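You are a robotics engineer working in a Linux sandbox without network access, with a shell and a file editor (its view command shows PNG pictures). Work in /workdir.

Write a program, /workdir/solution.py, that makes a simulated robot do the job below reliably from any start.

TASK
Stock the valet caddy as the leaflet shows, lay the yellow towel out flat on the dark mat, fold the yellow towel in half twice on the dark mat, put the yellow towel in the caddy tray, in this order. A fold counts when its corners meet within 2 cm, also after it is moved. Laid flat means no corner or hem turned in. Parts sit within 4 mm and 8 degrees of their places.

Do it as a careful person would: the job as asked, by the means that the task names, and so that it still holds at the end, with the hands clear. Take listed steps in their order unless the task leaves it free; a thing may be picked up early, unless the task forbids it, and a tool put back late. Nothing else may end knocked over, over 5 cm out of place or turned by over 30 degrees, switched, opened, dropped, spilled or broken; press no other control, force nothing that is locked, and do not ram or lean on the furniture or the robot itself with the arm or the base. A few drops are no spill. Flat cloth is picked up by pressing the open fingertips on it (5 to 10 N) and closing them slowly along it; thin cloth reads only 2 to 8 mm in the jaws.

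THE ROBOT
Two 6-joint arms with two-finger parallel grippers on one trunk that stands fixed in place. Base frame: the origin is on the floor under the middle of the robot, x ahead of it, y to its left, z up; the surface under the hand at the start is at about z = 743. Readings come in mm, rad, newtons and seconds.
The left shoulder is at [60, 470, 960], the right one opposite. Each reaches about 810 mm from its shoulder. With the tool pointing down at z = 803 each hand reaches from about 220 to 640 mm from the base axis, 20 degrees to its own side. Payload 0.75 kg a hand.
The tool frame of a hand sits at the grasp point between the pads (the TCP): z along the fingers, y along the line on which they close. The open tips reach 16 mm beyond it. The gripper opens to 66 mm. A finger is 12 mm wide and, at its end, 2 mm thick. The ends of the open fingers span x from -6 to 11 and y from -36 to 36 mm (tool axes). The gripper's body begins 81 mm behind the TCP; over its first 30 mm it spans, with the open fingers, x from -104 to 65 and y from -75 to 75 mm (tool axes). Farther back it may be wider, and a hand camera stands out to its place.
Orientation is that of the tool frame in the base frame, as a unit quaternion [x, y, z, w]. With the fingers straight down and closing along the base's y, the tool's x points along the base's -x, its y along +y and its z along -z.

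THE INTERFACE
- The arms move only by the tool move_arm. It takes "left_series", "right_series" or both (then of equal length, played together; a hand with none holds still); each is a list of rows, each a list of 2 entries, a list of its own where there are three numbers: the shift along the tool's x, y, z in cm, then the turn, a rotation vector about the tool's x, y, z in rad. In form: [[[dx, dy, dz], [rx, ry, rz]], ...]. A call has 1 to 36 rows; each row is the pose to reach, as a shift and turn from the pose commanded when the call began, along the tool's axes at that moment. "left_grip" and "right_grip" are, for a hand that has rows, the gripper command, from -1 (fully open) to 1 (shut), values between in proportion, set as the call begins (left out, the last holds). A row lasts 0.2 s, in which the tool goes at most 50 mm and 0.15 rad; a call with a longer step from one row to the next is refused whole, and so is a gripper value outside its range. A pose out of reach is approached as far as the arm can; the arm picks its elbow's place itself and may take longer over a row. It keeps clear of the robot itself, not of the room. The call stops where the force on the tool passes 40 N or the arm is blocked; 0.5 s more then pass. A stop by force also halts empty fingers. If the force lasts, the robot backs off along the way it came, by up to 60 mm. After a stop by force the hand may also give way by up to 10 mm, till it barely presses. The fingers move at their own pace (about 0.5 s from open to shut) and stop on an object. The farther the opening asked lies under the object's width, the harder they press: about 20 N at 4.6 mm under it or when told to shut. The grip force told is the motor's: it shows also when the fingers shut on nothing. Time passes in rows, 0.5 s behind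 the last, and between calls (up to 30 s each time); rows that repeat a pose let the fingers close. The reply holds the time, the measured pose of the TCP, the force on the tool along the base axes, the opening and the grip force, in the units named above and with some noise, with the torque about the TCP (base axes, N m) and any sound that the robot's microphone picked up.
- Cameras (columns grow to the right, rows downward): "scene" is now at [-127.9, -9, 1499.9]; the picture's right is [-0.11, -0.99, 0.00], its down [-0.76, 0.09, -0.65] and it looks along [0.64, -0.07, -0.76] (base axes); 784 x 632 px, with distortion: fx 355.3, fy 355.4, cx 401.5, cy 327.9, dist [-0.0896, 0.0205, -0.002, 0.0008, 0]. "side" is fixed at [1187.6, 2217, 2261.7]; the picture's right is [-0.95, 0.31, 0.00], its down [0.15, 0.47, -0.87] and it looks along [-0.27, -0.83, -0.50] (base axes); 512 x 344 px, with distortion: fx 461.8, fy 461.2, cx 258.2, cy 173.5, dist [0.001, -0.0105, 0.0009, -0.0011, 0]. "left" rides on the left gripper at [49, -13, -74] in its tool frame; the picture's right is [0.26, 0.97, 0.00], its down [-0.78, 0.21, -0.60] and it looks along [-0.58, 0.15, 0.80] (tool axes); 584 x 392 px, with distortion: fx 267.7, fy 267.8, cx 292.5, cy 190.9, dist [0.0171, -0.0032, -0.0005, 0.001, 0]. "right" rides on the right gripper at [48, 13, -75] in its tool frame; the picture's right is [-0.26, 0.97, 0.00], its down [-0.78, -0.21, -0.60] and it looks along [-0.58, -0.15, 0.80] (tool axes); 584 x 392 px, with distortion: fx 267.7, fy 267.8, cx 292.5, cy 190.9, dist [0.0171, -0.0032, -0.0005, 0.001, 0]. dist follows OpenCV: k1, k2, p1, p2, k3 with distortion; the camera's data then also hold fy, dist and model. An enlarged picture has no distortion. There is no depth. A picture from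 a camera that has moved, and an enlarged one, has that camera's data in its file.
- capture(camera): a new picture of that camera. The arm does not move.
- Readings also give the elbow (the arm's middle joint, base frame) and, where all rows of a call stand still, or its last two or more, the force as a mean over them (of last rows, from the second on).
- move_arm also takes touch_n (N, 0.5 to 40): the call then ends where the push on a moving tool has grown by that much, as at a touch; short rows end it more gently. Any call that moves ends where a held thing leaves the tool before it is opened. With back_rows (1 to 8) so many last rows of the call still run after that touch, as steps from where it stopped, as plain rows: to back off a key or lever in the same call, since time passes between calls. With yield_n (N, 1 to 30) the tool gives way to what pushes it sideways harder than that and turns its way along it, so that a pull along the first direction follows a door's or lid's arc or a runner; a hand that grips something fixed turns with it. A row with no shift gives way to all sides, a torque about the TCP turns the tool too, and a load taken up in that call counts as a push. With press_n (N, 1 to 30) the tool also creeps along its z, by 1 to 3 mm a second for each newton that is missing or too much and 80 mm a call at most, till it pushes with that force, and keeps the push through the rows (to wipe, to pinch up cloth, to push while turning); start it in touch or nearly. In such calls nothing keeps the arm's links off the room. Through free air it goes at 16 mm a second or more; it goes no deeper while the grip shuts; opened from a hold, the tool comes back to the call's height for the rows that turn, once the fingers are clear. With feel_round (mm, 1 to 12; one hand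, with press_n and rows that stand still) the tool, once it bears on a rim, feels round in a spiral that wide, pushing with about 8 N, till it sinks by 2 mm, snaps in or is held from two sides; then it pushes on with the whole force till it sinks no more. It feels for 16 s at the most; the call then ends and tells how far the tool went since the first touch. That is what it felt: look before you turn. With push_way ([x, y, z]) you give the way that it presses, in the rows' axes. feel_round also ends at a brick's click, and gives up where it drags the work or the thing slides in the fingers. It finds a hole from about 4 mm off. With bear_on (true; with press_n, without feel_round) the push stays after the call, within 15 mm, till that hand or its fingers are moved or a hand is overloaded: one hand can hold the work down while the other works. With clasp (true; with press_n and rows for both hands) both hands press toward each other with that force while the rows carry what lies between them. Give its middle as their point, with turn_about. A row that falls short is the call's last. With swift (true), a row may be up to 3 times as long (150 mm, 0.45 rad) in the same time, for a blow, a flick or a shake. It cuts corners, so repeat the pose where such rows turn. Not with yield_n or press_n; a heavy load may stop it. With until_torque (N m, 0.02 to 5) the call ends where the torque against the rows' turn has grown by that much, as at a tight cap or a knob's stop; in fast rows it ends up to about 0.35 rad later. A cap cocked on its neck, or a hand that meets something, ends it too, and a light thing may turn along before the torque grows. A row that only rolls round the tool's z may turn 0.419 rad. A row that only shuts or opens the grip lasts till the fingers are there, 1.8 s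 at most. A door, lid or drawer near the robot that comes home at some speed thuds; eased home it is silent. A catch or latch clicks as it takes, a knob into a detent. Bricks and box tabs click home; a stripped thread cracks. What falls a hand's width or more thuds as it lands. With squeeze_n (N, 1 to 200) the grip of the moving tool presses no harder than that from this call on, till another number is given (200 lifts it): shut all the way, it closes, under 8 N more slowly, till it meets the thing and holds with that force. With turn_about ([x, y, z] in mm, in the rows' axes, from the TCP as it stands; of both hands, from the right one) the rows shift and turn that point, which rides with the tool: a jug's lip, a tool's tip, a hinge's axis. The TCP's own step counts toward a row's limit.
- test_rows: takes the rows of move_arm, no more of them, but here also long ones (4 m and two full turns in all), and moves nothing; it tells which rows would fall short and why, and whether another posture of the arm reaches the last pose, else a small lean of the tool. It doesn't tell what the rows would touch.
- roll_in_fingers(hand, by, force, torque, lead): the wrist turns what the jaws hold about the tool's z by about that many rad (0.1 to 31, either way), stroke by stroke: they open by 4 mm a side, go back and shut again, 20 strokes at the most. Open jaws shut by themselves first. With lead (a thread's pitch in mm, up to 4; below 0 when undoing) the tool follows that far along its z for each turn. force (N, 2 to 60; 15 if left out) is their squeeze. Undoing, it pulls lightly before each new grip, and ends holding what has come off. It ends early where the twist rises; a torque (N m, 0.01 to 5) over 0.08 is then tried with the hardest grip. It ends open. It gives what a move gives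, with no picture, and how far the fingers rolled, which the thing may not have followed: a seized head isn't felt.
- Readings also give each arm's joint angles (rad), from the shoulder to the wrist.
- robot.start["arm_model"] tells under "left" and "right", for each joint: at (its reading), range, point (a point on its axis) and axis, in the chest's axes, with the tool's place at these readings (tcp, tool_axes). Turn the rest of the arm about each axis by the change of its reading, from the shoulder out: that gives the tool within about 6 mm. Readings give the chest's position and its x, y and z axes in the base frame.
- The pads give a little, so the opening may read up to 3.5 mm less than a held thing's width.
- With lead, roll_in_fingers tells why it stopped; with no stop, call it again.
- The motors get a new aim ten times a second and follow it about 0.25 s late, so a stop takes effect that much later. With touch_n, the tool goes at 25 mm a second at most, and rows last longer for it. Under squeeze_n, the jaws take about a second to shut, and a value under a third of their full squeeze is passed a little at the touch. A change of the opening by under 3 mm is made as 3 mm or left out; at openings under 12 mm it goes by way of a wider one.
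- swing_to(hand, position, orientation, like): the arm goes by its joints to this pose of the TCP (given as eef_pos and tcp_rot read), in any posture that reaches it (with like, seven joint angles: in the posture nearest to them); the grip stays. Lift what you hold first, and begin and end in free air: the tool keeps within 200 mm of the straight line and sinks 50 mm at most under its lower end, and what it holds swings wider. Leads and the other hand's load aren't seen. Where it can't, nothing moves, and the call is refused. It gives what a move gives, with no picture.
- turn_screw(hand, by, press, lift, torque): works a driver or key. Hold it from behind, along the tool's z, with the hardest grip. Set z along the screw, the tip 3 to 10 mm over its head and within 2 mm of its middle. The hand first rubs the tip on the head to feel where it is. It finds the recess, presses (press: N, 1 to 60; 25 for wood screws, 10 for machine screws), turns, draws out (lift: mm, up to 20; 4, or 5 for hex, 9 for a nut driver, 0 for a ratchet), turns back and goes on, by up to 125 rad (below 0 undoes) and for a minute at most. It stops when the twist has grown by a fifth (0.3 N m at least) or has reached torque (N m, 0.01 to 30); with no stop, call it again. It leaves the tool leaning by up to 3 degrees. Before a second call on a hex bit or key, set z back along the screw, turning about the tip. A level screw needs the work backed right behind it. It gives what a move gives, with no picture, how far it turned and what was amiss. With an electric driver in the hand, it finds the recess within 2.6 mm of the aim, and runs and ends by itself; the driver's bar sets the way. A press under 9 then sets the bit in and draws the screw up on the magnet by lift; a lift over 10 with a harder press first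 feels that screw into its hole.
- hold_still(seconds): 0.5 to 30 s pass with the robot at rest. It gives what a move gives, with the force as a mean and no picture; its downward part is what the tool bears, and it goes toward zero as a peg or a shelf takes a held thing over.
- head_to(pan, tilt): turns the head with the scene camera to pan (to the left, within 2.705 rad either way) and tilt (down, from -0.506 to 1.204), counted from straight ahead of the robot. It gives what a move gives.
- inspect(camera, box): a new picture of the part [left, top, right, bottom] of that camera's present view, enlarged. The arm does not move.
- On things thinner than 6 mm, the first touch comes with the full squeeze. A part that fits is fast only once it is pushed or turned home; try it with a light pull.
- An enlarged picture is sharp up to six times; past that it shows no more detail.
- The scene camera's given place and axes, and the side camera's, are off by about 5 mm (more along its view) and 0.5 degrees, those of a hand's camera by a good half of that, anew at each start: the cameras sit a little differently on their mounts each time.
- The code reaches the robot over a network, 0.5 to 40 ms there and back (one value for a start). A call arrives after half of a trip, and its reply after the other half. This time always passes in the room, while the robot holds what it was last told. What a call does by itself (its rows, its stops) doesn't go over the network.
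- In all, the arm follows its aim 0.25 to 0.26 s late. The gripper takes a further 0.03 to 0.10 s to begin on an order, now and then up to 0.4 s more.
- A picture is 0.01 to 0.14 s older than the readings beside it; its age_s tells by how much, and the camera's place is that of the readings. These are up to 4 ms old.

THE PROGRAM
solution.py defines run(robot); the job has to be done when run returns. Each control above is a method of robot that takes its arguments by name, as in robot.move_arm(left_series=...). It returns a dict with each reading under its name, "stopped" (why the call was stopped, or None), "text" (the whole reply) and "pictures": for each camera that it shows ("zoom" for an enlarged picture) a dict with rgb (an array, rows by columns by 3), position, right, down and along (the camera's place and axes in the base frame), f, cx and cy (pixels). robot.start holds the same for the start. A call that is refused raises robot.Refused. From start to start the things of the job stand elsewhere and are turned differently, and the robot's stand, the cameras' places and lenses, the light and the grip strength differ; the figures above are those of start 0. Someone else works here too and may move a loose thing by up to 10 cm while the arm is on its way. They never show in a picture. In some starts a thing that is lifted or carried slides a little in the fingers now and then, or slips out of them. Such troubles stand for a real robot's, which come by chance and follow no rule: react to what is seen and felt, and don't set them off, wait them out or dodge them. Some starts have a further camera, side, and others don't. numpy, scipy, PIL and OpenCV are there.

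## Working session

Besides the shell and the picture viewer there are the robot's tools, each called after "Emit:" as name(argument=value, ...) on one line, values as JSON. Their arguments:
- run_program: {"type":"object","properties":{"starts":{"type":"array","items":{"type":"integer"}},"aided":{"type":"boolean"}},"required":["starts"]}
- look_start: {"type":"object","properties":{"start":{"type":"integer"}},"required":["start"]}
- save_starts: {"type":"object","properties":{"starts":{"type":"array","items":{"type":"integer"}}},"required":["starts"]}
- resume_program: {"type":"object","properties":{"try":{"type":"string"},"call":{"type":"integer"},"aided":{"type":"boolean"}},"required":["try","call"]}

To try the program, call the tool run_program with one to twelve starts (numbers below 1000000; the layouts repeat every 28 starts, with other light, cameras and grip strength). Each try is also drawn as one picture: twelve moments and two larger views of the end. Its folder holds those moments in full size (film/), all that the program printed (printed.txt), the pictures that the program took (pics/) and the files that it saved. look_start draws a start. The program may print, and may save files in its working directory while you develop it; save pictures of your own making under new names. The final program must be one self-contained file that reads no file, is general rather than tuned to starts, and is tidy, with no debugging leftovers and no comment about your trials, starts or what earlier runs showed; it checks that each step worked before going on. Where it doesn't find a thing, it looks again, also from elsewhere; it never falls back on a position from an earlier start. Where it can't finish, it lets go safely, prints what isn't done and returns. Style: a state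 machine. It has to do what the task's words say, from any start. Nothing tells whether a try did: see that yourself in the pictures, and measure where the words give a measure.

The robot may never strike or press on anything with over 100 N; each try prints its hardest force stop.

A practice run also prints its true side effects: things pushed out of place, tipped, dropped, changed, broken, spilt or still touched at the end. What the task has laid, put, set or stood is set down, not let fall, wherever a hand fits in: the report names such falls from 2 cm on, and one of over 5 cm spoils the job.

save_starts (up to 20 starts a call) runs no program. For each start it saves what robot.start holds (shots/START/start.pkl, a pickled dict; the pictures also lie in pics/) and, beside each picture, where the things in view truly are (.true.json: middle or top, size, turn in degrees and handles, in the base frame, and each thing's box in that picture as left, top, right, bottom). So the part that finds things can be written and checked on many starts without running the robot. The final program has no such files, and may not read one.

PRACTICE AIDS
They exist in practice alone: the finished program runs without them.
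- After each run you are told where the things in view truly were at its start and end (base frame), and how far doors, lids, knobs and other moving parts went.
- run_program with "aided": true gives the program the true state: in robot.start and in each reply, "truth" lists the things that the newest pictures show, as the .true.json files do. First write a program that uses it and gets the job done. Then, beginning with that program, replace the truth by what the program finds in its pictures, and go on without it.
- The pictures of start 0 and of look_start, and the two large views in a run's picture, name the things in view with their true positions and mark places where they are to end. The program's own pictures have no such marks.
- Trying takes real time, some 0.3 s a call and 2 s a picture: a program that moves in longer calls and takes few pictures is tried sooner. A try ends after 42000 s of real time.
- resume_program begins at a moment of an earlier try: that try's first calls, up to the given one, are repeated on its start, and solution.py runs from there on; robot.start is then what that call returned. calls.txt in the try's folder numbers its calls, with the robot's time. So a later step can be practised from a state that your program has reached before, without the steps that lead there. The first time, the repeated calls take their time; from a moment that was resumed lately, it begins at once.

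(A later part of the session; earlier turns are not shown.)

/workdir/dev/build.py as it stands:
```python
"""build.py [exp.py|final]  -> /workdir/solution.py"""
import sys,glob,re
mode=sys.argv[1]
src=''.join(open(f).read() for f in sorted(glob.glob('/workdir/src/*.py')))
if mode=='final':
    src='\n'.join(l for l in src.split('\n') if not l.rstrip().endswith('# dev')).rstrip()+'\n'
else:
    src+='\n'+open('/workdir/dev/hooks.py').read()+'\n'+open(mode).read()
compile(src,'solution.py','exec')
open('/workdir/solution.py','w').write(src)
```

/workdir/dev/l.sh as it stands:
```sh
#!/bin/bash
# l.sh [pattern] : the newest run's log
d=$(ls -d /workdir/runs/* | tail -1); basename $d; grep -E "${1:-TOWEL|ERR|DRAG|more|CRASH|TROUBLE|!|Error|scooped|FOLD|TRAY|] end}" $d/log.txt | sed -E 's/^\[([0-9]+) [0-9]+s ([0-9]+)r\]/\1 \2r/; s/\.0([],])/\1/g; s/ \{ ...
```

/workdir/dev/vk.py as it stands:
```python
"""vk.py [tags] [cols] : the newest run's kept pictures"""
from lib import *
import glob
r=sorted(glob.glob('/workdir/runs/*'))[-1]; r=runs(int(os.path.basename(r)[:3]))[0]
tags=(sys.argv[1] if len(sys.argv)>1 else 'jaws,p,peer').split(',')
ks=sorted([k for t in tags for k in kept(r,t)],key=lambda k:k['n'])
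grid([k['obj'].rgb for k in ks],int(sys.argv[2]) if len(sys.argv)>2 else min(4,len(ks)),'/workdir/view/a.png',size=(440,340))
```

```bash
cd /workdir; cat src/70_cloth.py; cat src/95_run.py
```

```text
# ---------------------------------------------------------------- handling the towel

PINCH_OPENING = 44.0
SCOOP_OPENING = 38.0
DRAG_OPENING = 16.0
FLAP = 16.0             # the cloth that a pinch leaves beyond its outer fingertip
HEM_GRASP = 26.0        # so much of a hem is between the fingers that have scooped it up
HEM_INSET = 26.0        # and so far from its corner
END_GRASP = 30.0        # so much of the folded towel
STACK_GRASP = 54.0      # and of the twice folded one
STACK_DROP = 114.0      # which then hangs so far below the fingertips
LAYER = 1.9             # the cloth's thickness
DIPS = {0: -0.12, 1: 0.033, 2: 0.135, 4: 0.12}      # a hand's lean with one fingertip on so many layers
PRESS = 6.0             # newtons
CREEP = 2.0             # a hand lands this much farther from its shoulder than it came down
TRAIL = 9.0             # a pressing hand ends a slide this far short
STILL = np.zeros(2)
AHEAD, LEFTWARD = np.eye(2)


def pinch_place(arm, middle, way, level, yaw, tilt=0.0, stroke=STILL, dip=0.0):
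    """The place, with a yaw near the one given, at which the fingertips close along about a way
    on a point, and from which they can make a stroke. The hand leans along its heading by the
    tilt, or more, and along the way by the dip. None if out of reach."""
    azimuth = arm.azimuth(middle)
    yaws = azimuth + wrap(bearing(way) + np.array([0.5, -0.5]) * math.pi - azimuth)
    leans = sorted(np.arange(tilt or -0.35, 0.76, 0.05), key=abs)
    for square in sorted(yaws, key=lambda other: abs(other - yaw)):
        outward = np.sign(math.cos(square - azimuth))
        for askew, lean in itertools.product((0.0, 0.15, -0.15, 0.3, -0.3, 0.45, -0.45, 0.6, -0.6), leans):
            ahead = heading(square + askew)
            place = Place(np.zeros(3), square + askew, outward * lean * ahead + dip * (way @ across(ahead)) * across(ahead))
            place = standing_on(place, at(middle, level))
            ends = [place, place.shifted(at(stroke, 0.0))]
            if (all(clearance(end, PINCH_OPENING, arm.obstacles) > 7 for end in ends)
                    and arm.reaches(*ends, place.shifted(at(6 * heading(azimuth), 25.0)))):
                return place
    return None


def standing_on(place, point):
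    """A place shifted so that the fingertips stand on a point with their lower corners."""
    return place.with_tip(point + 8 * abs(place.axes[2, 0]) * UP)


def land(rig, arm):
    """Presses the fingertips down until they sink no more."""
    for _ in range(4):
        before = arm.place.tip[2]
        rig.press({arm: STILL}, PRESS, rows=6)
        trace('  pressed', arm.place.tip, arm.force)  # dev
        if arm.force[2] > 5 and (arm.place.tip[2] > before - 0.7 or arm.place.tip[2] < CLOTH_Z + 1):
            return


def hover(rig, places, opening, height=55.0):
    """Brings the hands over their places, unless they are there."""
    if not all(places.values()):
        raise Trouble("the towel is out of reach")
    if all(length(arm.place.tip[:2] - place.tip[:2]) < 25 and abs(arm.place.yaw - place.yaw) < 0.3 for arm, place in places.items()):
        return
    for arm in list(places) * (len(places) - 1):
        rig.rest(arm)
    rig.go({arm: [arm.within_reach(stop) for stop in (arm.place.at_height(max(arm.place.point[2], HOVER_Z)),
                                                      place.at_height(HOVER_Z), place.shifted(height * UP))]
            for arm, place in places.items()}, opening=opening, pause=1)


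def press_down(rig, arm, place, opening):
    """Brings the fingertips down on a place until they press there."""
    hover(rig, {arm: place}, opening)
    place = place.shifted(at(-CREEP * heading(arm.azimuth(place.tip)), 0.0))
    rig.go({arm: place.shifted(32 * UP)}, speed=60, opening=opening, pause=2)
    for height in (20, 10, 3):
        if arm.place.tip[2] > place.tip[2] + height + 3:
            rig.move({arm: arm.place.with_tip(place.tip + height * UP)}, speed=40, pause=2)
        trace('  down', arm.place.tip - place.tip, (arm.place.lean - place.lean) * 1000)  # dev
    land(rig, arm)


def close_on(rig, arm, sweep=STILL):
    """Closes the pressing fingertips along the cloth and eases off."""
    rig.press({arm: sweep}, PRESS, rows=7, opening=0.0, squeeze_n=16)
    trace('  pinched', arm.place.tip, arm.width)  # dev
    rig.go({arm: arm.place.shifted(10 * UP)}, speed=50)
    jaws(rig, arm)  # dev


def has_cloth(arm):
    return 0.9 < arm.width < 20


def pinch(rig, arm, place, slide=STILL):
    """Pinches up the top layer of cloth, which it may first slide off those under it; tells
    whether it was caught."""
    press_down(rig, arm, place, PINCH_OPENING)
    if slide.any():
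        rig.press({arm: slide + TRAIL * unit(slide)}, PRESS, rows=10)
    close_on(rig, arm)
    return has_cloth(arm)


def pinch_together(rig, places, opening):
    """Pinches the cloth up with both hands at once."""
    hover(rig, places, opening)
    for arm, place in places.items():
        press_down(rig, arm, place, opening)
    rig.press(dict.fromkeys(places, STILL), PRESS + 2, rows=4)
    trace('ERR landed', *[a.place.tip - p.tip for a, p in places.items()])  # dev
    rig.press(dict.fromkeys(places, STILL), PRESS + 2, rows=9, opening=0.0, squeeze_n=20)
    trace('ERR shut', *[a.place.tip - p.tip for a, p in places.items()], [a.width for a in places])  # dev
    if not all(map(has_cloth, places)):
        rig.press(dict.fromkeys(places, STILL), PRESS, rows=5, opening=opening)
        lift_off(rig, places)
        raise Trouble("the fingers did not catch the towel")


def scoop_place(arm, held, inward, level, layers, yaw, tilt=0.0, grasp=HEM_GRASP, more_dip=0.0):
    """The place at which one fingertip stands on some layers of cloth and the other beside them."""
    middle = held - (grasp + SCOOP_OPENING - HEM_GRASP) / 2 * inward
    return pinch_place(arm, middle, inward, level + layers * LAYER / 2, yaw, tilt, held - middle,
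                       dip=DIPS[layers] + more_dip)


def scoop(rig, arm, place, inward, grasp=HEM_GRASP):
    """Holds the cloth down with one fingertip while the other sweeps its edge up against it;
    returns the point that was held down."""
    press_down(rig, arm, place, grasp + SCOOP_OPENING - HEM_GRASP)
    way = unit(arm.place.axes[:2, 1] * (arm.place.axes[:2, 1] @ inward))
    held = arm.place.tip[:2] + arm.width / 2 * way
    more = 4.0
    if grasp == STACK_GRASP:    # by steps, lest the fingertip on top should shift the layers
        rig.press({arm: more * way}, PRESS, rows=3)
        for opening in np.arange(arm.width - 10, 14, -10):
            rig.press({arm: (5 + more) * way}, PRESS, rows=3, opening=opening)
            more = np.clip(0.7 * ((held - arm.place.tip[:2]) @ way - arm.width / 2), -3, 3)
    close_on(rig, arm, (arm.width / 2 + more) * way)
    trace('  scooped', held, arm.place.tip[:2] - held, arm.width)  # dev
    return held


def lift_off(rig, arms):
    rig.move({arm: arm.within_reach(arm.place.shifted(60 * UP)) for arm in arms}, speed=70)


def drag_place(arm, point, yaw, room=32.0):
    """The most upright place, with a yaw near the one given, at which the fingertips press on a
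    point and have some room to slide; None if there is none."""
    leans = sorted(plan_grid([-0.6, -0.6], [0.65, 0.65], 0.1).reshape(-1, 2), key=length)
    for lean, askew in itertools.product(leans, (0.0, 0.25, -0.25)):
        place = standing_on(Place(point, yaw + askew, lean), point)
        if (clearance(place, DRAG_OPENING, arm.obstacles) > 14
                and arm.reaches(place, place.shifted(at(room * heading(arm.azimuth(point)), 0.0)))):
            return place
    return None


class Drag:
    """Fingertips that press on the top layer of cloth and draw it along."""

    def __init__(self, rig, arm, place, opening=DRAG_OPENING):
        press_down(rig, arm, place, opening)
        self.rig, self.arm, self.command = rig, arm, arm.place.tip[:2]

    def __enter__(self):
        return self

    def __exit__(self, *_):
        """Takes the strain off first, so that the hand does not jump as it leaves the cloth."""
        self._steer(self.spot + 0.3 * (self.command - self.spot))
        lift_off(self.rig, [self.arm])

    @property
    def spot(self):
        return self.arm.place.tip[:2]

    def _steer(self, command):
        shift, self.command = command - self.command, command
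        self.rig.press({self.arm: shift}, PRESS, rows=4 + int(length(shift) / 12))

    def to(self, goal, tries=2):
        if clearance(self.arm.place.shifted(at(goal - self.spot, 0.0)), self.arm.width, self.arm.obstacles) < 1:
            raise Trouble(f"the {self.arm.name} hand has no room")
        self._steer(goal + 0.7 * TRAIL * unit(goal - self.spot))
        for _ in range(tries - 1):
            if length(goal - self.spot) > 2.5:
                self._steer(self.command + goal - self.spot)
        trace('  drag', goal - self.spot, 'lead', self.command - self.spot, self.arm.force)  # dev

    def edges(self, ways):
        """How far the towel reaches from the fingertips along some ways."""
        view = self.rig.look(self.arm)
        keep('pressing', view, tip=self.spot, outwards=ways)  # dev
        points = Outline([view], self.spot, 140).edge_points() - self.spot
        offsets = [(points @ way, np.abs(points @ across(way))) for way in ways]
        edges = [out[(aside < 18) & (out > aside.clip(5))] for out, aside in offsets]
        if min(map(len, edges)) < 5:
            raise Trouble("the towel's edges are not to be seen")
        return np.array([np.median(edge) for edge in edges])


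def over_corner(arm, corner, outwards, level):
    """The place at which to press near a corner with the camera above it."""
    inward, azimuth = -unit(outwards.sum(0)), arm.azimuth(corner)
    roll = np.clip(wrap(bearing(inward) - 0.26 * arm.side - azimuth), -2.6, 2.6)
    return drag_place(arm, at(corner + 60 * inward, level), azimuth + roll)


def match_edges(rig, arm, place, ways, overhang):
    """Draws the top layer over those under it till it stands out by an overhang along some ways.
    Only the outermost edge shows, so the layer is drawn in till the outline stays, which tells where
    the others end, and out till the outline comes along, which tells where it ends itself.
    Returns the slack that it has gained."""
    spots, reaches = np.zeros((2, 0, len(ways)))
    with Drag(rig, arm, place) as drag:
        start = drag.spot
        for _ in range(9):
            spots, reaches = np.vstack([spots, ways @ (drag.spot - start)]), np.vstack([reaches, drag.edges(ways)])
            trace('SWEEP', spots[-1], 'reach', reaches[-1], 'edge', (spots + reaches)[-1] - reaches[0], sweep_truth(ways))  # dev
            top_seen, under_seen = np.ptp(spots + reaches, axis=0) > 3, np.ptp(reaches, axis=0) > 3
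            matched = (spots + reaches).min(0) - reaches.min(0) + overhang
            if top_seen.all() and under_seen.all():
                drag.to(start + matched @ ways, tries=3)
                trace('SWEEP end', ways @ (drag.spot - start), matched, sweep_truth(ways))  # dev
                return spots.max(0) - matched
            drag.to(start + np.select([~under_seen, ~top_seen], [spots.min(0) - 7, spots.max(0) + 5], matched) @ ways)
    raise Trouble("the towel's corners lie too far apart")


def smooth(rig, arm, corner, outward, level):
    """Strokes a corner flat: one fingertip holds the cloth down while the other slides out over it."""
    stroke = (FULL_OPENING / 2 + TRAIL) * outward
    place = pinch_place(arm, corner - FULL_OPENING * outward, outward, level, arm.azimuth(corner), stroke=stroke, dip=0.04)
    press_down(rig, arm, place, 0.0)
    for opening in np.linspace(0, FULL_OPENING, 6)[1:]:
        rig.press({arm: stroke / 5}, PRESS, rows=3, opening=opening)
        trace('  smooth', arm.place.tip - at(corner, 0.0), arm.width, arm.force)  # dev
    lift_off(rig, [arm])


def lead(rig, tracks, yaws=None, tilts=None, leans=None, speed=130.0, pause=1):
    """Takes the fingertips that hold the towel through points, turning the hands evenly to
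    their last yaws, tilts and leans, and leaning them further only where their reach asks it."""
    tracks = {arm: np.vstack([arm.place.tip, points]) for arm, points in tracks.items()}
    legs = np.max([length(np.diff(points, axis=0)) for points in tracks.values()], 0) + 1e-3
    marks = np.r_[0, np.cumsum(legs)]
    stops = np.concatenate([np.linspace(a, b, math.ceil((b - a) / (0.2 * speed)) + 1)[1:]
                            for a, b in zip(marks, marks[1:])])
    paths = {arm: [] for arm in tracks}
    for arm, points in tracks.items():
        start, tilt, lean = arm.place, (tilts or {}).get(arm, 0.0), (leans or {}).get(arm, STILL)
        turn, extra = (yaws or {}).get(arm, start.yaw) - start.yaw, start.lean - tilt * heading(start.yaw)
        for share in stops / marks[-1]:
            tip = np.array([np.interp(share * marks[-1], marks, column) for column in points.T])
            yaw = start.yaw + share * turn
            place = Place(tip, yaw, tilt * heading(yaw) + (1 - share) * extra + share * lean).with_tip(tip)
            paths[arm].append(arm.within_reach(place).with_tip(tip))
        if min(clearance(place, arm.width, arm.obstacles) for place in paths[arm]) < -3:
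            raise Trouble(f"the {arm.name} hand has no room")
    rig.go(paths, speed=1.5 * speed, pause=pause)
    if any(arm.width < 0.5 for arm in tracks):
        raise Trouble("the towel slipped out of the fingers")


def unpinch(rig, outwards):
    """Lands the pinches, which hang low over the bench, backward so that their flaps trail
    outward; then opens the pressing fingers, which draws the pinched loops flat again."""
    paths = {}
    for arm, way in outwards.items():
        here = arm.place
        spot = here.tip[:2] - 12 * way
        place = pinch_place(arm, spot, across(heading(here.yaw)), CLOTH_Z + 6, here.yaw, stroke=40 * way)
        paths[arm] = place if place and abs(place.yaw - here.yaw) < 1 else here.with_tip(at(spot, CLOTH_Z + 6))
    rig.go(paths, speed=50, pause=1)
    for arm in outwards:
        land(rig, arm)
    for opening, slide in ((0.0, 18), (16.0, 9), (32.0, 9), (PINCH_OPENING + 6, 9)):
        rig.press({arm: slide * way for arm, way in outwards.items()}, PRESS, rows=4, opening=opening)
        trace('  unpinch', *[arm.place.tip for arm in outwards])  # dev
    lift_off(rig, outwards)


def let_lie(rig, outwards, opening=SCOOP_OPENING):
    """Opens the hands and draws each up and outward off the towel."""
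    rig.stay(list(outwards), 3, opening=opening)
    rig.go({arm: arm.within_reach(arm.place.shifted(at(20 * way, 45.0))) for arm, way in outwards.items()}, speed=60)


def unroll(rig, ends, way):
    """Lets go of a hem that is laid last, and brushes its curl out along the way."""
    stroke = at((HEM_GRASP + 9) * way, 0.0)
    places = {arm: arm.within_reach(arm.place.with_tip(end + stroke)) for arm, end in ends.items()}
    for share in (0.0, 0.0, 0.3, 0.65, 1.0):
        if share == 0.3:
            rig.stay(list(ends), 3, opening=18.0)
        rig.go({arm: places[arm].with_tip(end + share * stroke) for arm, end in ends.items()}, speed=35, pause=1)
    lift_off(rig, ends)


def span(rig):
    return float(length(rig.left.place.tip - rig.right.place.tip))


def between_hands(rig):
    return (rig.left.place.tip[:2] + rig.right.place.tip[:2]) / 2


def abreast(rig, middles, width, way=LEFTWARD):
    """Tracks for both hands, a width apart about the middles, the left one along the way."""
    return {arm: np.asarray(middles) + arm.side * width / 2 * at(way, 0.0) for arm in rig.arms}


def hoist(rig, inward, goal, turn, tilts=None):
    """Lifts a hem that both hands hold till the towel hangs free, and turns it on the way to
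    a point; returns how far apart the hands are."""
    width, way = span(rig) - 1, bearing(rig.left.place.tip - rig.right.place.tip)
    lifted = at(between_hands(rig) + 50 * inward, goal[2])
    lead(rig, abreast(rig, [lifted], width, heading(way)), tilts=tilts, speed=110)
    shares = np.linspace(0, 1, 7)[1:]
    lead(rig, abreast(rig, lifted + shares[:, None] * (goal - lifted), width, heading(way + shares * turn)),
         {arm: arm.place.yaw + turn for arm in rig.arms}, tilts, speed=100, pause=3)
    return width


def stretch(rig, most):
    """Draws the right hand away from the left till the towel between them is just taut."""
    left, right = rig.arms
    way, pulls = unit(right.place.tip - left.place.tip), []
    while span(rig) < most:
        rig.go({right: right.within_reach(right.place.shifted(8 * way))}, speed=40, pause=1)
        pulls.append((left.force - right.force) @ way / 2)
        trace('  stretch', span(rig), pulls[-1])  # dev
        if pulls[-1] > min(pulls) + 3.0:
            break
    return span(rig) - 6


def laying(end, way, drop, slide, last_height):
    """The track along a way on which cloth that hangs by the drop below the fingertips is drawn
    out flat, while its low edge trails by the slide."""
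    curve = [(0.0, 0.0, 1.0), (0.0, 0.35, 1.0), (0.2, 0.7, 0.85), (0.5, 0.85, 0.68), (0.8, 0.9, 0.41),
             (0.94, 0.95, 0.21), (1.0, 1.0, 0.0)]
    track = np.array([at(end - ((1 - a) * drop + (1 - b) * slide) * way, MAT_Z + max(c * drop, last_height))
                      for a, b, c in curve])
    track[0, 2] += 35
    track[:, 0] = track[:, 0].clip(DECK_X + 62, min(640, 745 + end[1]))
    return track


def skimming(end, way, drop):
    """The like for cloth that hangs double: it lands at a shallow slope, so that both hems trail."""
    curve = [(-30, drop + 25), (-30, drop + 8), (65, drop - 28), (0.8 * drop, 0.45 * drop), (drop, 12.0)]
    return np.array([at(end + (run - drop) * way, MAT_Z + height) for run, height in curve])


def over_rim(end, way):
    """The track along a way on which the folded towel is drawn into the tray. It comes in low, so that
    the tray's wall brushes its corners back."""
    curve = [(-56, STACK_DROP - 14), (25, STACK_DROP - 22), (48, 68), (68, 48), (80, 22), (98, 5), (128, -7)]
    return np.array([at(end + (run - curve[-1][0]) * way, RIM_Z + height) for run, height in curve])




PATIENCE = 5000.0       # seconds after which the towel is not begun anew
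MOST_FAILURES = 6       # of any one state of the stocking
TASKS = {State.CHECK_STOCK: "stock the caddy", State.SHIFT: "lay the towel out flat",
         State.MATCH_AGAIN: "fold it twice", State.CHECK_TRAY: "put it in the tray"}       # by their last states
SETBACKS = (Trouble, ValueError, IndexError, cv2.error)     # the others come of a picture that makes no sense


def after_setback(job, state):
    """The state with which to go on once one has failed; None if it is time to give up."""
    job.failures[state] += 1
    if state >= State.FIND_TOWEL:
        return State.FIND_TOWEL if job.failures[state] < 4 * MOST_FAILURES else None
    if job.failures[state] >= MOST_FAILURES:
        return None
    return State.FIND_CADDY if state >= State.HAND_OVER else state


def run(robot):
    job, state = Job(robot), State.CALIBRATE
    while state is not State.DONE:
        watch(job, state)  # dev
        try:
            following = getattr(job, state.name.lower())()
        except SETBACKS as setback:
            print(f"{state.name}: {setback}")
            blame(setback)  # dev
            job.recover()
            following = after_setback(job, state)
        if following is None or (following is State.DRAW_OUT and job.rig.time > PATIENCE):
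            print("Not done:", "; ".join(task for last, task in TASKS.items() if last >= state))
            break
        state = following
    job.stand_clear()
```

```bash
cd /workdir; cat src/60_towel.py; cat src/00_head.py; cat exp/full.py; cat exp/y1.py; cat dev/hooks.py
```

```text
# ---------------------------------------------------------------- seeing the towel

SIDE = 314.0
FRINGE = 3.0        # the towel's outline shows this far beyond its hems
WHOLE, HALF = SIDE + 2 * FRINGE, SIDE / 2 + 2 * FRINGE
CLOTH_Z = MAT_Z + 1.5
FAR_LEFT, NEAR_LEFT, NEAR_RIGHT, FAR_RIGHT = range(4)
NEAR_HEM, FAR_HEM = (NEAR_LEFT, NEAR_RIGHT), (FAR_LEFT, FAR_RIGHT)


@dataclass
class Corner:
    """A point of the towel's outline, the ways of its two edges, and how little it looks like
    a single square corner lying flat."""
    point: np.ndarray
    ways: np.ndarray
    flaw: float

    @property
    def inward(self):
        return unit(self.ways.sum(0))


def fit_line(points):
    """A point on the line through some points, and its way from the first to the last."""
    middle = points.mean(0)
    way = np.linalg.svd(points - middle, full_matrices=False)[2][0]
    return middle, way * np.sign(way @ (points[-1] - points[0]))


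def crossing(first, second):
    (a, u), (b, v) = first, second
    return a + u * ((b - a) @ across(v)) / (u @ across(v) + 1e-9)


class Outline:
    """The towel from above, pieced together from views, on a grid of 1 mm around a point."""

    def __init__(self, views, around, reach=420):
        self.views = views
        self.low = np.round(around[:2]) - reach
        grid = at(plan_grid(self.low, self.low + 2 * reach, 1.0), CLOTH_Z)
        total, weights = np.zeros(grid.shape[:2] + (2,)), np.zeros(grid.shape[:2])
        for view in views:
            rays = grid - view.origin
            steep = -unit(rays)[..., 2]
            weight = view.sees(grid) * (steep > 0.6) * (400 * steep / length(rays)) ** 6
            layers = np.dstack([likeness(view.rgb, "yellow"), view.rgb[..., 0] / towel_red(view)])
            total += weight[..., None] * view.sample(layers, grid)
            weights += weight
        yellow, self.shade = np.moveaxis(total / (weights[..., None] + 1e-9), -1, 0)
        self.seen = weights > 0
        labels, count = ndimage.label(grown(shrunk(blurred(yellow, 1.0) > 0.5, 2), 4))
        sizes = np.bincount(labels.ravel(), minlength=2)[1:]
        self.mask = ndimage.binary_fill_holes((labels == sizes.argmax() + 1) & (blurred(yellow, 1.0) > 0.5))
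        self.area = float(self.mask.sum())
        self.border = np.zeros((0, 2))
        if self.area > 10 * reach:
            contours = cv2.findContours(self.mask.astype(np.uint8), cv2.RETR_EXTERNAL, cv2.CHAIN_APPROX_NONE)[0]
            points = ndimage.gaussian_filter1d(max(contours, key=len)[:, 0, ::-1].astype(float), 1.5, axis=0, mode="wrap")
            run = np.r_[0, np.cumsum(length(np.diff(points, axis=0)))]
            self.border = self.low + np.stack([np.interp(np.arange(run[-1]), run, c) for c in points.T], -1)

    def value(self, image, points):
        return pick(image, (np.asarray(points)[..., :2] - self.low)[..., ::-1])

    @property
    def middle(self):
        return self.low + np.argwhere(self.mask).mean(0)

    def box(self):
        """The least rectangle around the outline: its frame, turned least, and its size."""
        middle, size, degrees = cv2.minAreaRect(self.border.astype(np.float32))
        quarters = round(degrees / 90)
        return Frame(np.array(middle), math.radians(degrees - 90 * quarters)), np.roll(size, quarters)

    def quad(self):
        """Where the lines of its four edges meet: far left, near left, near right, far right."""
        frame, size = self.box()
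        local, lines = frame.local(self.border) / (size / 2), []
        for axis, sign in ((0, 1), (1, 1), (0, -1), (1, -1)):
            edge = (sign * local[:, axis] > 0.6) & (np.abs(local[:, 1 - axis]) < 0.6)
            if edge.sum() < 20:
                raise Trouble("the towel has no four edges")
            lines.append(fit_line(self.border[edge][np.argsort(local[edge, 1 - axis])]))
        return np.array([crossing(lines[i], lines[(i + 1) % 4]) for i in range(4)])

    def sides(self):
        """The lengths of its left, near, right and far edge."""
        corners = self.quad()
        return length(np.roll(corners, -1, 0) - corners)

    def raggedness(self, numbers=(0, 1, 2, 3), within=math.inf):
        """How far the outline and the lines of its four edges part at the most, within some
        distance of some of its corners."""
        corners = self.quad()
        ideal = np.linspace(corners, np.roll(corners, 1, 0), 160).reshape(-1, 2)
        gaps = length(ideal[:, None] - self.border)
        near = length(np.vstack([ideal, self.border])[:, None] - corners[list(numbers)]).min(1) < within
        return float(np.r_[gaps.min(1), gaps.min(0)][near].max())

    def flaw(self, first, second):
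        """How far the edge between two of its corners is from a whole, straight hem."""
        quad = self.quad()
        return self.raggedness((first, second), SIDE / 2) + abs(length(quad[second] - quad[first]) - WHOLE) / 2

    def hem(self, first, second):
        """Two of its corners, measured each by itself, and the way from the edge between them inward."""
        quad = self.quad()
        along = unit(quad[second] - quad[first])
        inward = across(along) * np.sign((quad.mean(0) - quad[first]) @ across(along))
        corners = [self.corner_near(quad[first], [inward, along]), self.corner_near(quad[second], [inward, -along])]
        if any(corner is None for corner in corners):
            raise Trouble("a corner of the towel is not to be seen")
        return corners, inward

    def corner(self, number):
        """One of its four corners, and the ways out of it across the edge after and before it."""
        quad = self.quad()
        outward = unit(sum(unit(quad[number] - quad[number - step]) for step in (1, 3)))
        return quad[number], heading(bearing(outward) + np.array([0.25, -0.25]) * math.pi)

    def measures(self, sides, under, over, ragged):
        """Whether it is four-sided, with its sides so little under and over some lengths."""
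        try:
            excess = self.sides() - sides
        except Trouble:
            return False
        trace('measures', self.quad().mean(0), self.box()[0].yaw, excess, 'rag', self.raggedness(), 'area', self.area / SIDE ** 2)  # dev
        return excess.min() > -under and excess.max() < over and self.raggedness() < ragged

    def cut_off(self):
        """The points of the border beyond which nothing was seen."""
        return self.border[self.value(grown(~self.seen, 6), self.border) > 0.5]

    def edge_points(self):
        """The points of the border at which the towel was seen to end."""
        return self.border[self.value(grown(~self.seen, 4), self.border) < 0.5]

    def corner_near(self, guess, ways):
        """The corner near a guess from which two edges run along these ways; None if it is not seen."""
        ways = np.array(ways)
        local = (self.edge_points() - guess) @ ways.T
        local = local[length(local) < 100]
        if len(local) < 30:
            return None
        offsets = local - local[local.sum(1).argmin()]
        edges = [(along > 8) & (along < 45) & (out < along) for out, along in (offsets.T, offsets.T[::-1])]
        if min(edge.sum() for edge in edges) < 6:
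            return None
        return guess + [np.median(local[edge, axis]) for axis, edge in enumerate(edges)] @ ways

    def corners(self):
        """The outline's points, the most like a flat corner first."""
        border = self.border
        before, after = (unit(np.roll(border, k, 0) - border) for k in (22, -22))
        sharp = (before * after).sum(1) - 2 * (self.value(self.mask, border + 8 * unit(before + after)) < 0.5)
        peaks = np.nonzero((sharp == ndimage.maximum_filter1d(sharp, 41, mode="wrap")) & (sharp > -0.7))[0]
        creases = length(np.dstack(np.gradient(blurred(self.shade, 1.5)))) * shrunk(self.mask, 6)
        found = []
        for peak in peaks:
            lines = [fit_line(border[(peak + sign * np.arange(5, 40)) % len(border)]) for sign in (1, -1)]
            ways = np.array([way for _, way in lines])
            point = crossing(*lines)
            blunt = length(point - border[peak])
            if blunt > 25:
                point = border[peak]
            sector = point + np.linspace(0, 45, 23)[:, None, None] * unit(np.linspace(*ways, 15))
            crease = np.percentile(self.value(creases, sector), 95)
            unseen = self.value(grown(~self.seen, 6), sector).max()
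            parts = [abs(ways[0] @ ways[1]) / 0.25, max(blunt - 2.5, 0) / 3, crease / 0.012, 9 * unseen]
            found.append(Corner(point, ways, float(length(parts))))
            found[-1].parts = parts  # dev
        return sorted(found, key=lambda corner: corner.flaw)

    def seam(self):
        """How dark the darkest line across its middle is, such as a layer makes that lies turned back."""
        shade = blurred(self.shade, 1.0)
        lines = 1 - shade / ndimage.grey_closing(shade, 21).clip(0.1)
        return float(np.percentile(self.value(lines, plan_grid(self.middle - 35, self.middle + 35, 1.0)), 96))

    def is_flat(self):
        """Whether the whole towel shows, with no corner or hem turned in."""
        return self.measures(WHOLE, 18, 10, 12.5) and self.area > 1.007 * SIDE ** 2


def towel_red(view):
    """The red of the towel where it is well lit."""
    reds = view.rgb[..., 0][likeness(view.rgb, "yellow") > 0.5]
    return float(np.percentile(reds, 70)) if len(reds) > 50 else 200.0


def glance(rig, arm, target):
    """The towel's outline near a point, as one hand sees it from two sides."""
    views = []
    places = arm.viewpoints(at(target, CLOTH_Z), 330, HOVER_Z + 20)
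    for place in [place for place in places if hands_apart(place, rig.other(arm).place) > 40][:2]:
        rig.travel(arm, place, height=HOVER_Z + 40, opening=FULL_OPENING, pause=2)
        views.append(rig.look(arm))
    keep('scan', views, around=target)  # dev
    outline = Outline(views, target)
    if len(outline.border) == 0:
        raise Trouble("the towel is not where it was laid")
    return outline


def scan(rig, arms, around, distance=430.0):
    """Looks down on the towel near a point till its whole outline has been seen."""
    views, target, used = [], np.array(around[:2], float), Counter()
    for _ in range(6):
        arm = min(arms, key=lambda arm: length(target - arm.shoulder[:2]))
        places = arm.viewpoints(at(target, CLOTH_Z), distance, HOVER_Z + 40)
        if not places:
            break
        if rig.other(arm) in arms:
            rig.rest(rig.other(arm))
        key = tuple(np.round(target / 80))
        rig.travel(arm, places[used[key] % len(places)], height=HOVER_Z + 40, opening=FULL_OPENING, pause=2)
        used[key] += 1
        views.append(rig.look(arm))
        outline = Outline(views, around)
        gaps = outline.cut_off()
        if len(gaps) == 0:
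            keep('scan', views, around=around)  # dev
            return outline
        farthest = gaps[length(gaps - outline.middle).argmax()]
        target = gaps[length(gaps - farthest) < 120].mean(0)
    keep('scan', views, around=around)  # dev
    raise Trouble("the towel is not to be seen whole")


"""Stocks the valet caddy, then spreads, folds and stows the yellow towel."""
import copy
import itertools
import math
import re
from collections import Counter
from contextlib import suppress
from dataclasses import dataclass, field, replace
from enum import IntEnum, auto

import cv2
import numpy as np
from scipy import ndimage
from scipy.optimize import least_squares, linear_sum_assignment
from scipy.spatial.transform import Rotation

# Lengths are in mm and angles in rad, in the robot's base frame unless noted.
UP = np.array([0.0, 0.0, 1.0])
MAT_Z = 743.0
BENCH_Z = 740.0
MAT_HALF = np.array([200.0, 210.0])
WORK_AREA = np.array([[-235.0, -480.0], [200.0, 548.0]])    # the bench, from the mat's middle
DECK_X, DECK_Z = 170.0, 835.0       # front edge and top of the robot's own deck
TIP = 16.0                          # the fingertips reach this far beyond the TCP
FULL_OPENING = 66.0
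TRAVEL_Z = 1010.0                   # a held bottle clears the standing ones


class Trouble(Exception):
    """A step did not work out; the state machine decides what to do about it."""


LAY={0: (0, [484, -532], 0.47), 1: (0, [439, -522], 0.7), 2: (0, [498, -536], -0.02), 3: (0, [388, -419], -1.68), 4: (0, [420, -564], -0.82), 5: (0, [531, -583], -0.54), 6: (0, [467, -399], -1.2), 7: (0, [491, -479], -1.45), 8: (0, [418, -484], 0.28), 9: (0, [474, -373], -0.98), 10: (0, [502, -479], -2.95), 11: (0, [420, -424], 0.03), 12: (0, [402, -473], -0.68), 13: (0, [350, -482], 0.1), 14: (0, [414, -460], -1.27), 15: (0, [440, -464], 1.19), 16: (0, [397, -395], 0.12), 17: (0, [453, -480], -1.75), 18: (0, [405, -509], 0.28), 19: (0, [394, -407], 1.54), 20: (0, [442, -457], -1.68), 21: (0, [417, -451], -1.52), 22: (0, [368, -381], 1.68), 23: (0, [476, -385], 0.35), 24: (0, [471, -518], -1.26), 25: (0, [513, -365], -0.21), 26: (0, [473, -358], 2.88), 27: (0, [501, -549], 0.45)}
def LAYOUT(job): return min(LAY, key=lambda n: length(job.caddy.origin - LAY[n][1]) + 100 * abs(wrap(job.caddy.yaw - LAY[n][2])))
def VARIANT(job): return LAYOUT(job)
BUDGET = 4200
def watch(job, state):
    if _time.time() - Dev.cur.t0 > BUDGET - {State.DRAW_OUT:900,State.SPREAD:500,State.FOLD_ONCE:300,State.FOLD_AGAIN:300}.get(state,0) and state < State.STOW: raise Over
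    trace('==', state.name)
    if job.caddy: save_job(job)
def blame(t): trace('TROUBLE' if isinstance(t, Trouble) else 'CRASH', t if isinstance(t, Trouble) else _tb.format_exc()[-700:].replace('\n', ' '))
_ct = Job.check_tray
def check_tray(job):
    _ct(job); trace('== DONE'); snap('done', at(job.left_at, 760.), (130, 130, 20)); return State.FIND_TOWEL
Job.check_tray = check_tray
_run = run
def main(robot):
    Dev.jaws = False
    with suppress(Over): _run(robot)
run=guarded(main)
def see(job,tag):
    rig=job.rig; trace('ERR',tag,rig.left.place.tip,rig.right.place.tip,span(rig))
    snap('p',at(job.left_at,760.),(190,190,10))
def pull(rig, spots, stroke):
    places={arm:drag_place(arm,at(spot+stroke,CLOTH_Z),arm.azimuth(spot),10.) for arm,spot in spots.items()}
    places={arm:place and place.shifted(at(-stroke,0.)) for arm,place in places.items()}
    hover(rig,places,DRAG_OPENING)
    for arm,place in places.items(): press_down(rig,arm,place,DRAG_OPENING)
    middle=between_hands(rig)
    rig.press({arm:stroke+TRAIL*unit(stroke)+5*unit(spot-middle) for arm,spot in spots.items()},PRESS,rows=4+int(length(stroke)/10))
    rig.press({arm:-0.7*TRAIL*unit(stroke)-3*unit(spot-middle) for arm,spot in spots.items()},PRESS,rows=4)
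    trace('ERR pulled',*[arm.place.tip[:2]-spot-stroke for arm,spot in spots.items()])
    lift_off(rig,spots)
def spread(job,ridge,opening,height,back):
    rig=job.rig; job.seek_towel(); trace('ERR flat',job.towel.is_flat())
    corners,inward=job.towel.hem(*NEAR_HEM)
    places={arm:pinch_place(arm,c+(FRINGE+ridge)*inward+HEM_INSET*unit(o-c),inward,CLOTH_Z,-arm.side*math.pi/2) for arm,c,o in zip(rig.arms,corners,corners[::-1])}
    pinch_together(rig,places,opening)
    middle=job.on_mat_near(EASY_REACH); job.left_at=middle
    drop=SIDE-ridge-18; x=middle[0]-SIDE/2-10+ridge-18-back; x=max(x,DECK_X+70)
    track=laying(np.array([x,middle[1]]),-AHEAD,drop,60.,height)
    hoist(rig,inward,at(middle,track[0,2]),-bearing(inward)); width=stretch(rig,SIDE-HEM_INSET)+4
    lead(rig,abreast(rig,track[:1],width-4),pause=4)
    lead(rig,abreast(rig,track[1:],width),speed=110); see(job,'laid'); c=towel('laid2')
    lead(rig,abreast(rig,[at(track[-1],CLOTH_Z+ridge-12),at(track[-1,:2]+0.75*back*AHEAD,CLOTH_Z+0.55*(ridge-12)),at(track[-1,:2]+back*AHEAD,CLOTH_Z+6)],width),speed=50)
    for arm in rig.arms: land(rig,arm)
    see(job,'landed'); trace('== LANDED'); save_job(job)
    for o, slide in ((0.0, 8), (16.0, 9), (32.0, 9), (opening, 6)):
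        rig.press({arm: slide * (AHEAD+0.15*arm.side*LEFTWARD) for arm in rig.arms}, PRESS, rows=4, opening=o)
    lift_off(rig,rig.arms); see(job,'off'); c=towel('off')
    far=c[np.argsort(c[:,0])[2:],:2]; far=far[np.argsort(-far[:,1])]
    pull(rig,{arm:f-30*AHEAD-arm.side*35*LEFTWARD for arm,f in zip(rig.arms,far)},(middle[0]+SIDE/2+15-far[:,0].mean())*AHEAD)
    job.withdraw(); see(job,'end'); towel('end')
def main(robot):
    job,rig,L,R=begin(robot)
    spread(job,35,44.,40.,40.)
    spread(job,65,44.,65.,65.)
    job.seek_towel(); trace('ERR flat',job.towel.is_flat())
run=guarded(main)
# ---- development hooks
import pickle as _pickle, time as _time, os as _os, traceback as _tb
class Dev:
    cur=None; first=0
    def __init__(s,robot):
        s._r=robot; s.start=robot.start; s.Refused=robot.Refused; s.n=0; s.t=robot.start.get('time',0); s.t0=_time.time()
        s.f=open('log.txt','w'); s.T={}; s.calls=open('calls.pkl','wb'); Dev.cur=s; s._note('start',{},robot.start); s.k=0; s.pics=[]
        _os.makedirs('dbg',exist_ok=True)
    def _note(s,name,kw,r):
        for t in r.get('truth') or []: s.T[t['name']]=t
        s.t=r.get('time',s.t)
        _pickle.dump((s.n,name,kw,{k:v for k,v in r.items() if k!='pictures'}),s.calls); s.calls.flush()
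    def __getattr__(s,name):
        def call(**kw):
            s.n+=1; r=getattr(s._r,name)(**kw); s._note(name,kw,r)
            extra=[l for l in r['text'].split('\n') if any(w in l for w in ('stopped','reach','sound','heard','left the','slip','thud','click')) and 'as much as was asked' not in l]
            if extra and name!='test_rows': trace('   !',name,' | '.join(extra)[:260])
            return r
        return call
def _fmt(a):
    if isinstance(a,np.ndarray): return str(np.round(a.astype(float),1 if np.abs(a).max(initial=0)>5 else 2).tolist()).replace(' ','')
    if isinstance(a,(float,np.floating)): return '%.2f'%a
    if isinstance(a,(list,tuple)): return '['+','.join(_fmt(x) for x in a)+']'
    return str(a)
def trace(*a):
    s=Dev.cur; print(f'[{s.n+Dev.first} {s.t:.0f}s {_time.time()-s.t0:.0f}r]',*[_fmt(x) for x in a],file=s.f,flush=True)
def keep(tag,obj=None,**kw):
    """saves views (as png + pickle) or other objects"""
    s=Dev.cur; s.k+=1; base=f'dbg/{s.k:03d}_{tag}'
    def pack(o):
        if isinstance(o,View):
            d=dict(o.__dict__); d['rgb']=cv2.imencode('.png',o.rgb)[1]; d['free']=cv2.imencode('.png',o.free.astype(np.uint8))[1]
            return ('View',{k:v for k,v in d.items() if k in('rgb','free','origin','axes','lens','distortion','size','joints','eye')})
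        if isinstance(o,(Frame,Place)): return (type(o).__name__,dict(o.__dict__))
        if isinstance(o,Arm): return o.name
        if isinstance(o,(list,tuple)): return [pack(x) for x in o]
        if isinstance(o,dict): return {pack(k):pack(x) for k,x in o.items()}
        return o
    _pickle.dump(dict(obj=pack(obj),truth=dict(s.T),n=s.n,**pack(kw)),open(base+'.pkl','wb'))
def refresh_truth():
    s=Dev.cur; s.capture(camera='scene'); return s.T
def snap(tag,c,h):
    """scene zoom for my own eyes"""
    s=Dev.cur; v=View(s.start['pictures']['scene']) if 'scene' in s.start['pictures'] else getattr(s,'_sv',None) if '_sv' in s.__dict__ else None
    if v is None: v=s._sv=View(s.capture(camera='scene')['pictures']['scene'])
    P=np.array([[c[0]+a*h[0],c[1]+b*h[1],c[2]+e*h[2]] for a in (-1,1) for b in (-1,1) for e in (-1,1)])
    uv=v.project(P); lo=np.maximum(uv.min(0),0); hi=np.minimum(uv.max(0),[783,631])
    z=View(s.inspect(camera='scene',box=[int(lo[0]),int(lo[1]),int(hi[0]),int(hi[1])])['pictures']['zoom']); keep(tag,z); return z
def guarded(fn):
    def run(robot):
        d=Dev(robot)
        try: fn(d)
        except Exception: trace('CRASH',_tb.format_exc()[-900:]); print('CRASH',_tb.format_exc()[-200:])
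        trace('end')
    return run
def report(part):
    if not Dev.cur.T: return
    T=refresh_truth(); t=T['valet caddy']; F=Frame(np.array(t['centre'][:2]),math.radians(t['yaw']))
    trace('RESULT',part.colour,F.local(T[part.name]['centre']),T[part.name]['centre'][2],T[part.name]['tilt'],t['centre'])
def towel(tag=''):
    T=refresh_truth(); t=T['yellow towel']; c=np.array(t['own_corners'])
    trace('TOWEL',tag,c,'open',t['lies_open'],'top',t['top_z'],{k:v for k,v in t.items() if k not in('name','centre','corners','top_z','own_corners','lies_open','box')})
    return c
def save_job(job,name='job'):
    rig=job.rig
    d=dict(start={k:v for k,v in Dev.cur.start.items() if k!='pictures'},arms=[dict(offsets=a.offsets,mount=a.mount,lag=a.lag,gains=a.gains) for a in rig.arms],
           mat=(job.mat.origin,job.mat.yaw),caddy=(job.caddy.origin,job.caddy.yaw) if job.caddy else None,n=Dev.cur.n,first=Dev.first)
    _pickle.dump(d,open(name+'.pkl','wb')); trace('SAVED',name)
def scene(mat,tag,z=800.,h=(260,330,80)): return snap(tag,at(mat.origin+[0,40],z),h)
def jaws(rig,arm,tag='jaws'):
    if not Dev.jaws: return
    u,w=(292+(35 if arm.name=='left' else -35)*0,150)
    z=rig._true_view(arm,Dev.cur.inspect(camera=arm.name,box=[u-110,w-100,u+110,w+120])['pictures']['zoom']); keep(tag,z)
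Dev.jaws=True
def fold_dist(c):
    d=length(c[:,None]-c[None]); return np.round(d[np.triu_indices(4,1)])
def closeup(rig,arm,p,tag='close',half=45):
    try:
        pl=arm.viewpoints(p,260,HOVER_Z-20)[0]; rig.travel(arm,pl,height=HOVER_Z,opening=FULL_OPENING,pause=2)
    except (Trouble,IndexError) as t: trace('no closeup',t); return
    v=rig.look(arm); P=np.array(p)+half*np.array([[1,1,0],[1,-1,0],[-1,1,0],[-1,-1,0],[0,0,.6]]); keep(tag,rig.enlarge(arm,v,P),p=p)
def sweep_truth(outwards):
    T=refresh_truth()
    if not T: return ''
    d=Dev.before[:,:2]-Dev.before[:,:2].mean(0); L=np.array(T['yellow towel']['own_corners'])[[int((d@w).argmax()) for w in ([1,-1],[-1,-1],[-1,1],[1,1])]]
    tip=Dev.rig.right.place.tip
    return ' '.join('L%d(%s,z%d)'%(i+1,','.join('%d'%round(v) for v in outwards@(p-tip)[:2]),round(p[2]-MAT_Z)) for i,p in enumerate(L) if length(p-tip)<150)
_rig_init=Rig.__init__
def _rig_new(s,r): _rig_init(s,r); Dev.rig=s
Rig.__init__=_rig_new
```

```bash
cd /workdir; cat exp/x9.py; echo ----; cat exp/y2.py; echo ----; cat dev/x.sh dev/r.sh; ls -d tries/* 2>/dev/null | tail -5; ls | head -30
```

```text
Job.shot=lambda j: snap('p',at(j.left_at,760.),(130,130,20))
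def main(robot):
    job,rig,L,R=begin(robot); job.seek_towel(); Dev.before=np.array([[1,1,0],[1,-1,0],[-1,-1,0],[-1,1,0]]); job.shot()
    trace('TOWEL before',Dev.before*100.); trace('FRAME',job.towel.box()[0].yaw); towel('fold2')
    job.stow(); towel('tray'); job.shot()
run=guarded(main)
----
END_INSET,END_PITCH,END_TILT,ASIDE=52.,0.6,0.,0.62
Job.shot=lambda j: snap('p',at(j.left_at,760.),(110,110,20))
_ll=let_lie
def let_lie(rig,*a,**k):
    keep('p',rig.look(rig.right)); _ll(rig,*a,**k)
def main(robot):
    job,rig,L,R=begin(robot); Dev.before=np.array([[589.0,127.0,747.0],[577.0,-190.0,746.0],[274.0,-181.0,744.0],[273.0,135.0,744.0]]); trace('TOWEL before',Dev.before); job.layered=True
    job.seek_towel(); towel('turned')
    job.fold_again(); job.shot(); c=towel('rough')
    snap('p',c.mean(0),(40,40,10))
run=guarded(main)
----
#!/bin/bash
# x.sh RUN CALL exp : builds a resumed experiment
cd /workdir/dev; python3 mkres.py $1:$2; cd ..; dev/b.sh res x $3; date
#!/bin/bash
cd /workdir; date +%T; dev/l.sh "${1:-TOWEL|ERR|FOLD}|CRASH|Trouble|Error" | sed 's/\.00\?\b//g' | cut -d' ' -f3- | cut -c1-170; cd dev; python3 vk.py ${2:-p} 4
dev
exp
pics
runs
shots
solution.py
src
src_044
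src_046
src_047
src_048
src_081
src_089
src_094
src_110
src_113
src_114
src_117
src_129
start0
view
```

```bash
cd /workdir; ls runs | tail -20; for r in runs/13[1-3]*; do echo $r; grep -E "TOWEL|ERR" $r/log.txt | tail -8 | cut -c1-200; done; cat dev/uv.py; cat dev/b.sh; cat exp/x.py; df -h /workdir | tail -1
```

```text
125_start292
126_start292
127_start292
128_start292
129_start336
129_start337
129_start339
129_start340
129_start342
129_start345
129_start346
129_start349
129_start352
129_start355
129_start358
129_start361
130_start292
131_start292
132_start292
133_start292
runs/131_start292
[520 822s 270r] ERR landed [-0.2,0.08,0.97] [-1.21,-1.93,0.3]
[521 826s 286r] ERR shut [-1.73,-0.01,0.77] [-0.17,-1.72,0.5] [2.20,7.50]
[521 826s 286r] ERR pinched [323.6,120.2,745.3] [313.8,-154.0,745.0] 274.46 [0.0,-0.0]
[531 844s 347r] ERR laid [330.1,124.9,776.2] [331.2,-162.2,777.6] 287.09 [-0.59,-0.02]
[534 844s 349r] TOWEL laid2 [[570.0,151.0,747.0],[587.0,-165.0,746.0],[318.0,-188.0,771.0],[305.0,119.0,761.0]] open 0.82 top 787.00 {}
[542 859s 408r] ERR landed [349.9,121.3,746.8] [349.8,-158.7,749.5] 280.04 [0.03,-0.03]
[549 866s 436r] ERR off [301.1,132.8,784.5] [298.9,-170.3,787.0] 303.09 [0.01,0.02]
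[552 866s 438r] TOWEL end [[565.0,154.0,747.0],[587.0,-163.0,746.0],[279.0,-173.0,744.0],[277.0,115.0,744.0]] open 0.89 top 765.00 {}
runs/132_start292
[489 776s 208r] ERR off [312.9,129.5,803.1] [310.6,-163.8,801.9] 293.26
[491 776s 210r] TOWEL off [[497.0,124.0,747.0],[484.0,-191.0,746.0],[271.0,-181.0,746.0],[257.0,131.0,753.0]] open 0.71 top 762.00 {}
[507 809s 292r] ERR pulled [-0.59,-2.05] [5.3,6.0]
[509 812s 297r] ERR end [554.7,180.3,894.9] [545.7,-245.7,891.6] 426.10
[511 812s 299r] TOWEL end [[604.0,117.0,746.0],[597.0,-185.0,746.0],[361.0,-185.0,748.0],[360.0,127.0,760.0]] open 0.74 top 760.00 {}
[525 842s 329r] ERR flat False
[539 866s 392r] ERR landed [-0.78,0.99,1.11] [-0.58,-1.99,1.84]
[540 873s 429r] ERR shut [0.82,0.53,1.18] [0.92,-0.03,0.86] [2.20,0.00]
runs/133_start292
[526 830s 107r] ERR scooped left 2.50
[527 830s 108r] TOWEL held [[297.0,-171.0,756.0],[592.0,-176.0,744.0],[594.0,-182.0,745.0],[307.0,-181.0,783.0]] open 0.45 top 784.00 {}
[527 830s 108r] ERR held [39.6,50.3] [32.6,-22.1] [2.50,2.80]
[529 833s 120r] TOWEL pulled [[227.0,-173.0,918.0],[446.0,-187.0,744.0],[446.0,-192.0,745.0],[253.0,-175.0,942.0]] open 0.34 top 942.00 {}
[531 836s 128r] ERR lower [451.2,-186.7] [449.7,-189.5]
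[535 842s 152r] TOWEL placed [[403.0,-180.0,764.0],[445.0,-187.0,744.0],[446.0,-192.0,745.0],[433.0,-182.0,775.0]] open 0.26 top 779.00 {}
[535 842s 152r] ERR tips [-0.28,0.51,1.77] [0.52,0.74,-2.13]
[542 846s 164r] TOWEL rough [[432.0,-182.0,763.0],[445.0,-187.0,744.0],[446.0,-193.0,745.0],[443.0,-187.0,748.0]] open 0.26 top 763.00 {}
"""uv.py RUN [starts]: corner offsets per step. u toward the open long side, v toward the open end (outward positive)"""
import sys,re,glob,numpy as np,math,os
run=sys.argv[1]; starts=sys.argv[2:] or sorted((d.split('start')[1] for d in glob.glob(f'/workdir/runs/{run}_start*')),key=int)
f=lambda d:'(%d,%d,%d)'%tuple(np.round(d))
TAGS=os.environ.get('TAGS','turned,swept,matched,rough,smoothed,fold2,held3,tray,tidied').split(',')
for s in starts:
    order=None; out=[]; laid=None; frame=0; last=''
    for l in open(f'/workdir/runs/{run}_start{s}/log.txt'):
        if 'LAID' in l: laid=float(l.split()[-2])
        if 'FRAME' in l: frame=float(l.split()[-1])
        if 'TROUBLE' in l and order is not None: out.append('!'+l.split('TROUBLE')[1].strip()[-25:])
        if 'VARIANT' in l: out.append('<'+l.split('VARIANT')[1].strip()+'>')
        if '== FIND_TOWEL' in l: order=None
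        m=re.search(r'TOWEL (\S+) (\[\[.*?\]\])',l)
        if not m: continue
        c=np.array(eval(m[2])); tag=m[1]
        if tag=='before':
            d=c[:,:2]-c[:,:2].mean(0); order=[int((d@w).argmax()) for w in ([1,-1],[-1,-1],[-1,1],[1,1])]; out.append('\n'+s+'@'+l[1:].split()[0]); laid=None; frame=0
        if order is None or tag not in TAGS: continue
        L=c[order]
        if tag in('matched','swept') and last in('matched','swept') and out[-1][0]!='<': out.pop()
        last=tag
        if tag in('fold1','turned','swept','matched','held'):
            v=(L[0]-L[3])[:2]; v/=np.linalg.norm(v); u=np.array([v[1],-v[0]]); R=np.array([[*u,0],[*v,0],[0,0,1]])
            out.append(f'{tag} {f(R@(L[1]-L[0]))}{f(R@(L[2]-L[3])*[1,-1,1])}')
        else:
            a=laid if laid is not None and tag in('in','tray','tidied','hang4') else frame
            R=np.array([[math.sin(a),-math.cos(a),0],[math.cos(a),math.sin(a),0],[0,0,1]])
            out.append(('\n   ' if tag in('rough','held3') else '')+f'{tag} '+''.join(f(R@(p-L[1])) for p in L[[0,2,3]])+'=%d'%np.linalg.norm(L[:,None]-L,axis=-1).max())
    if out: print(' '.join(out).lstrip('\n'))
#!/bin/bash
# b.sh exp1 exp2 ... : concatenates experiments and builds
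cd /workdir; rm -f /tmp/exp.py; for f in "$@"; do cat exp/$f.py >> /tmp/exp.py; done; python3 dev/build.py /tmp/exp.py
def begin(robot):
    job=resumed(robot,Job); T=refresh_truth()
    job.layout={p:job.caddy.local(T[p.name]['centre']) for p in PARTS}; job.seated=list(PARTS)
    for a in job.rig.arms: a.obstacles=job.standing()
    job.left_at=np.array(T['yellow towel']['centre'][:2]); job.towel=True; job.cycle=0; Dev.jaws=False
    return job,job.rig,*job.rig.arms
def VARIANT(job): return 0
def top_view(job,tag='end',h=180):
    job.rig.go({a:a.within_reach(Place(at([300,330*a.side],950.),a.place.yaw)) for a in job.rig.arms})
    c=towel(tag); trace('FOLD',fold_dist(c)); T=Dev.cur.T['yellow towel']; snap('p',at(np.array(T['centre']),750.),(h,h,10))
def examine(*a): pass
/dev/vda        252G   19G   63G  23% /
```

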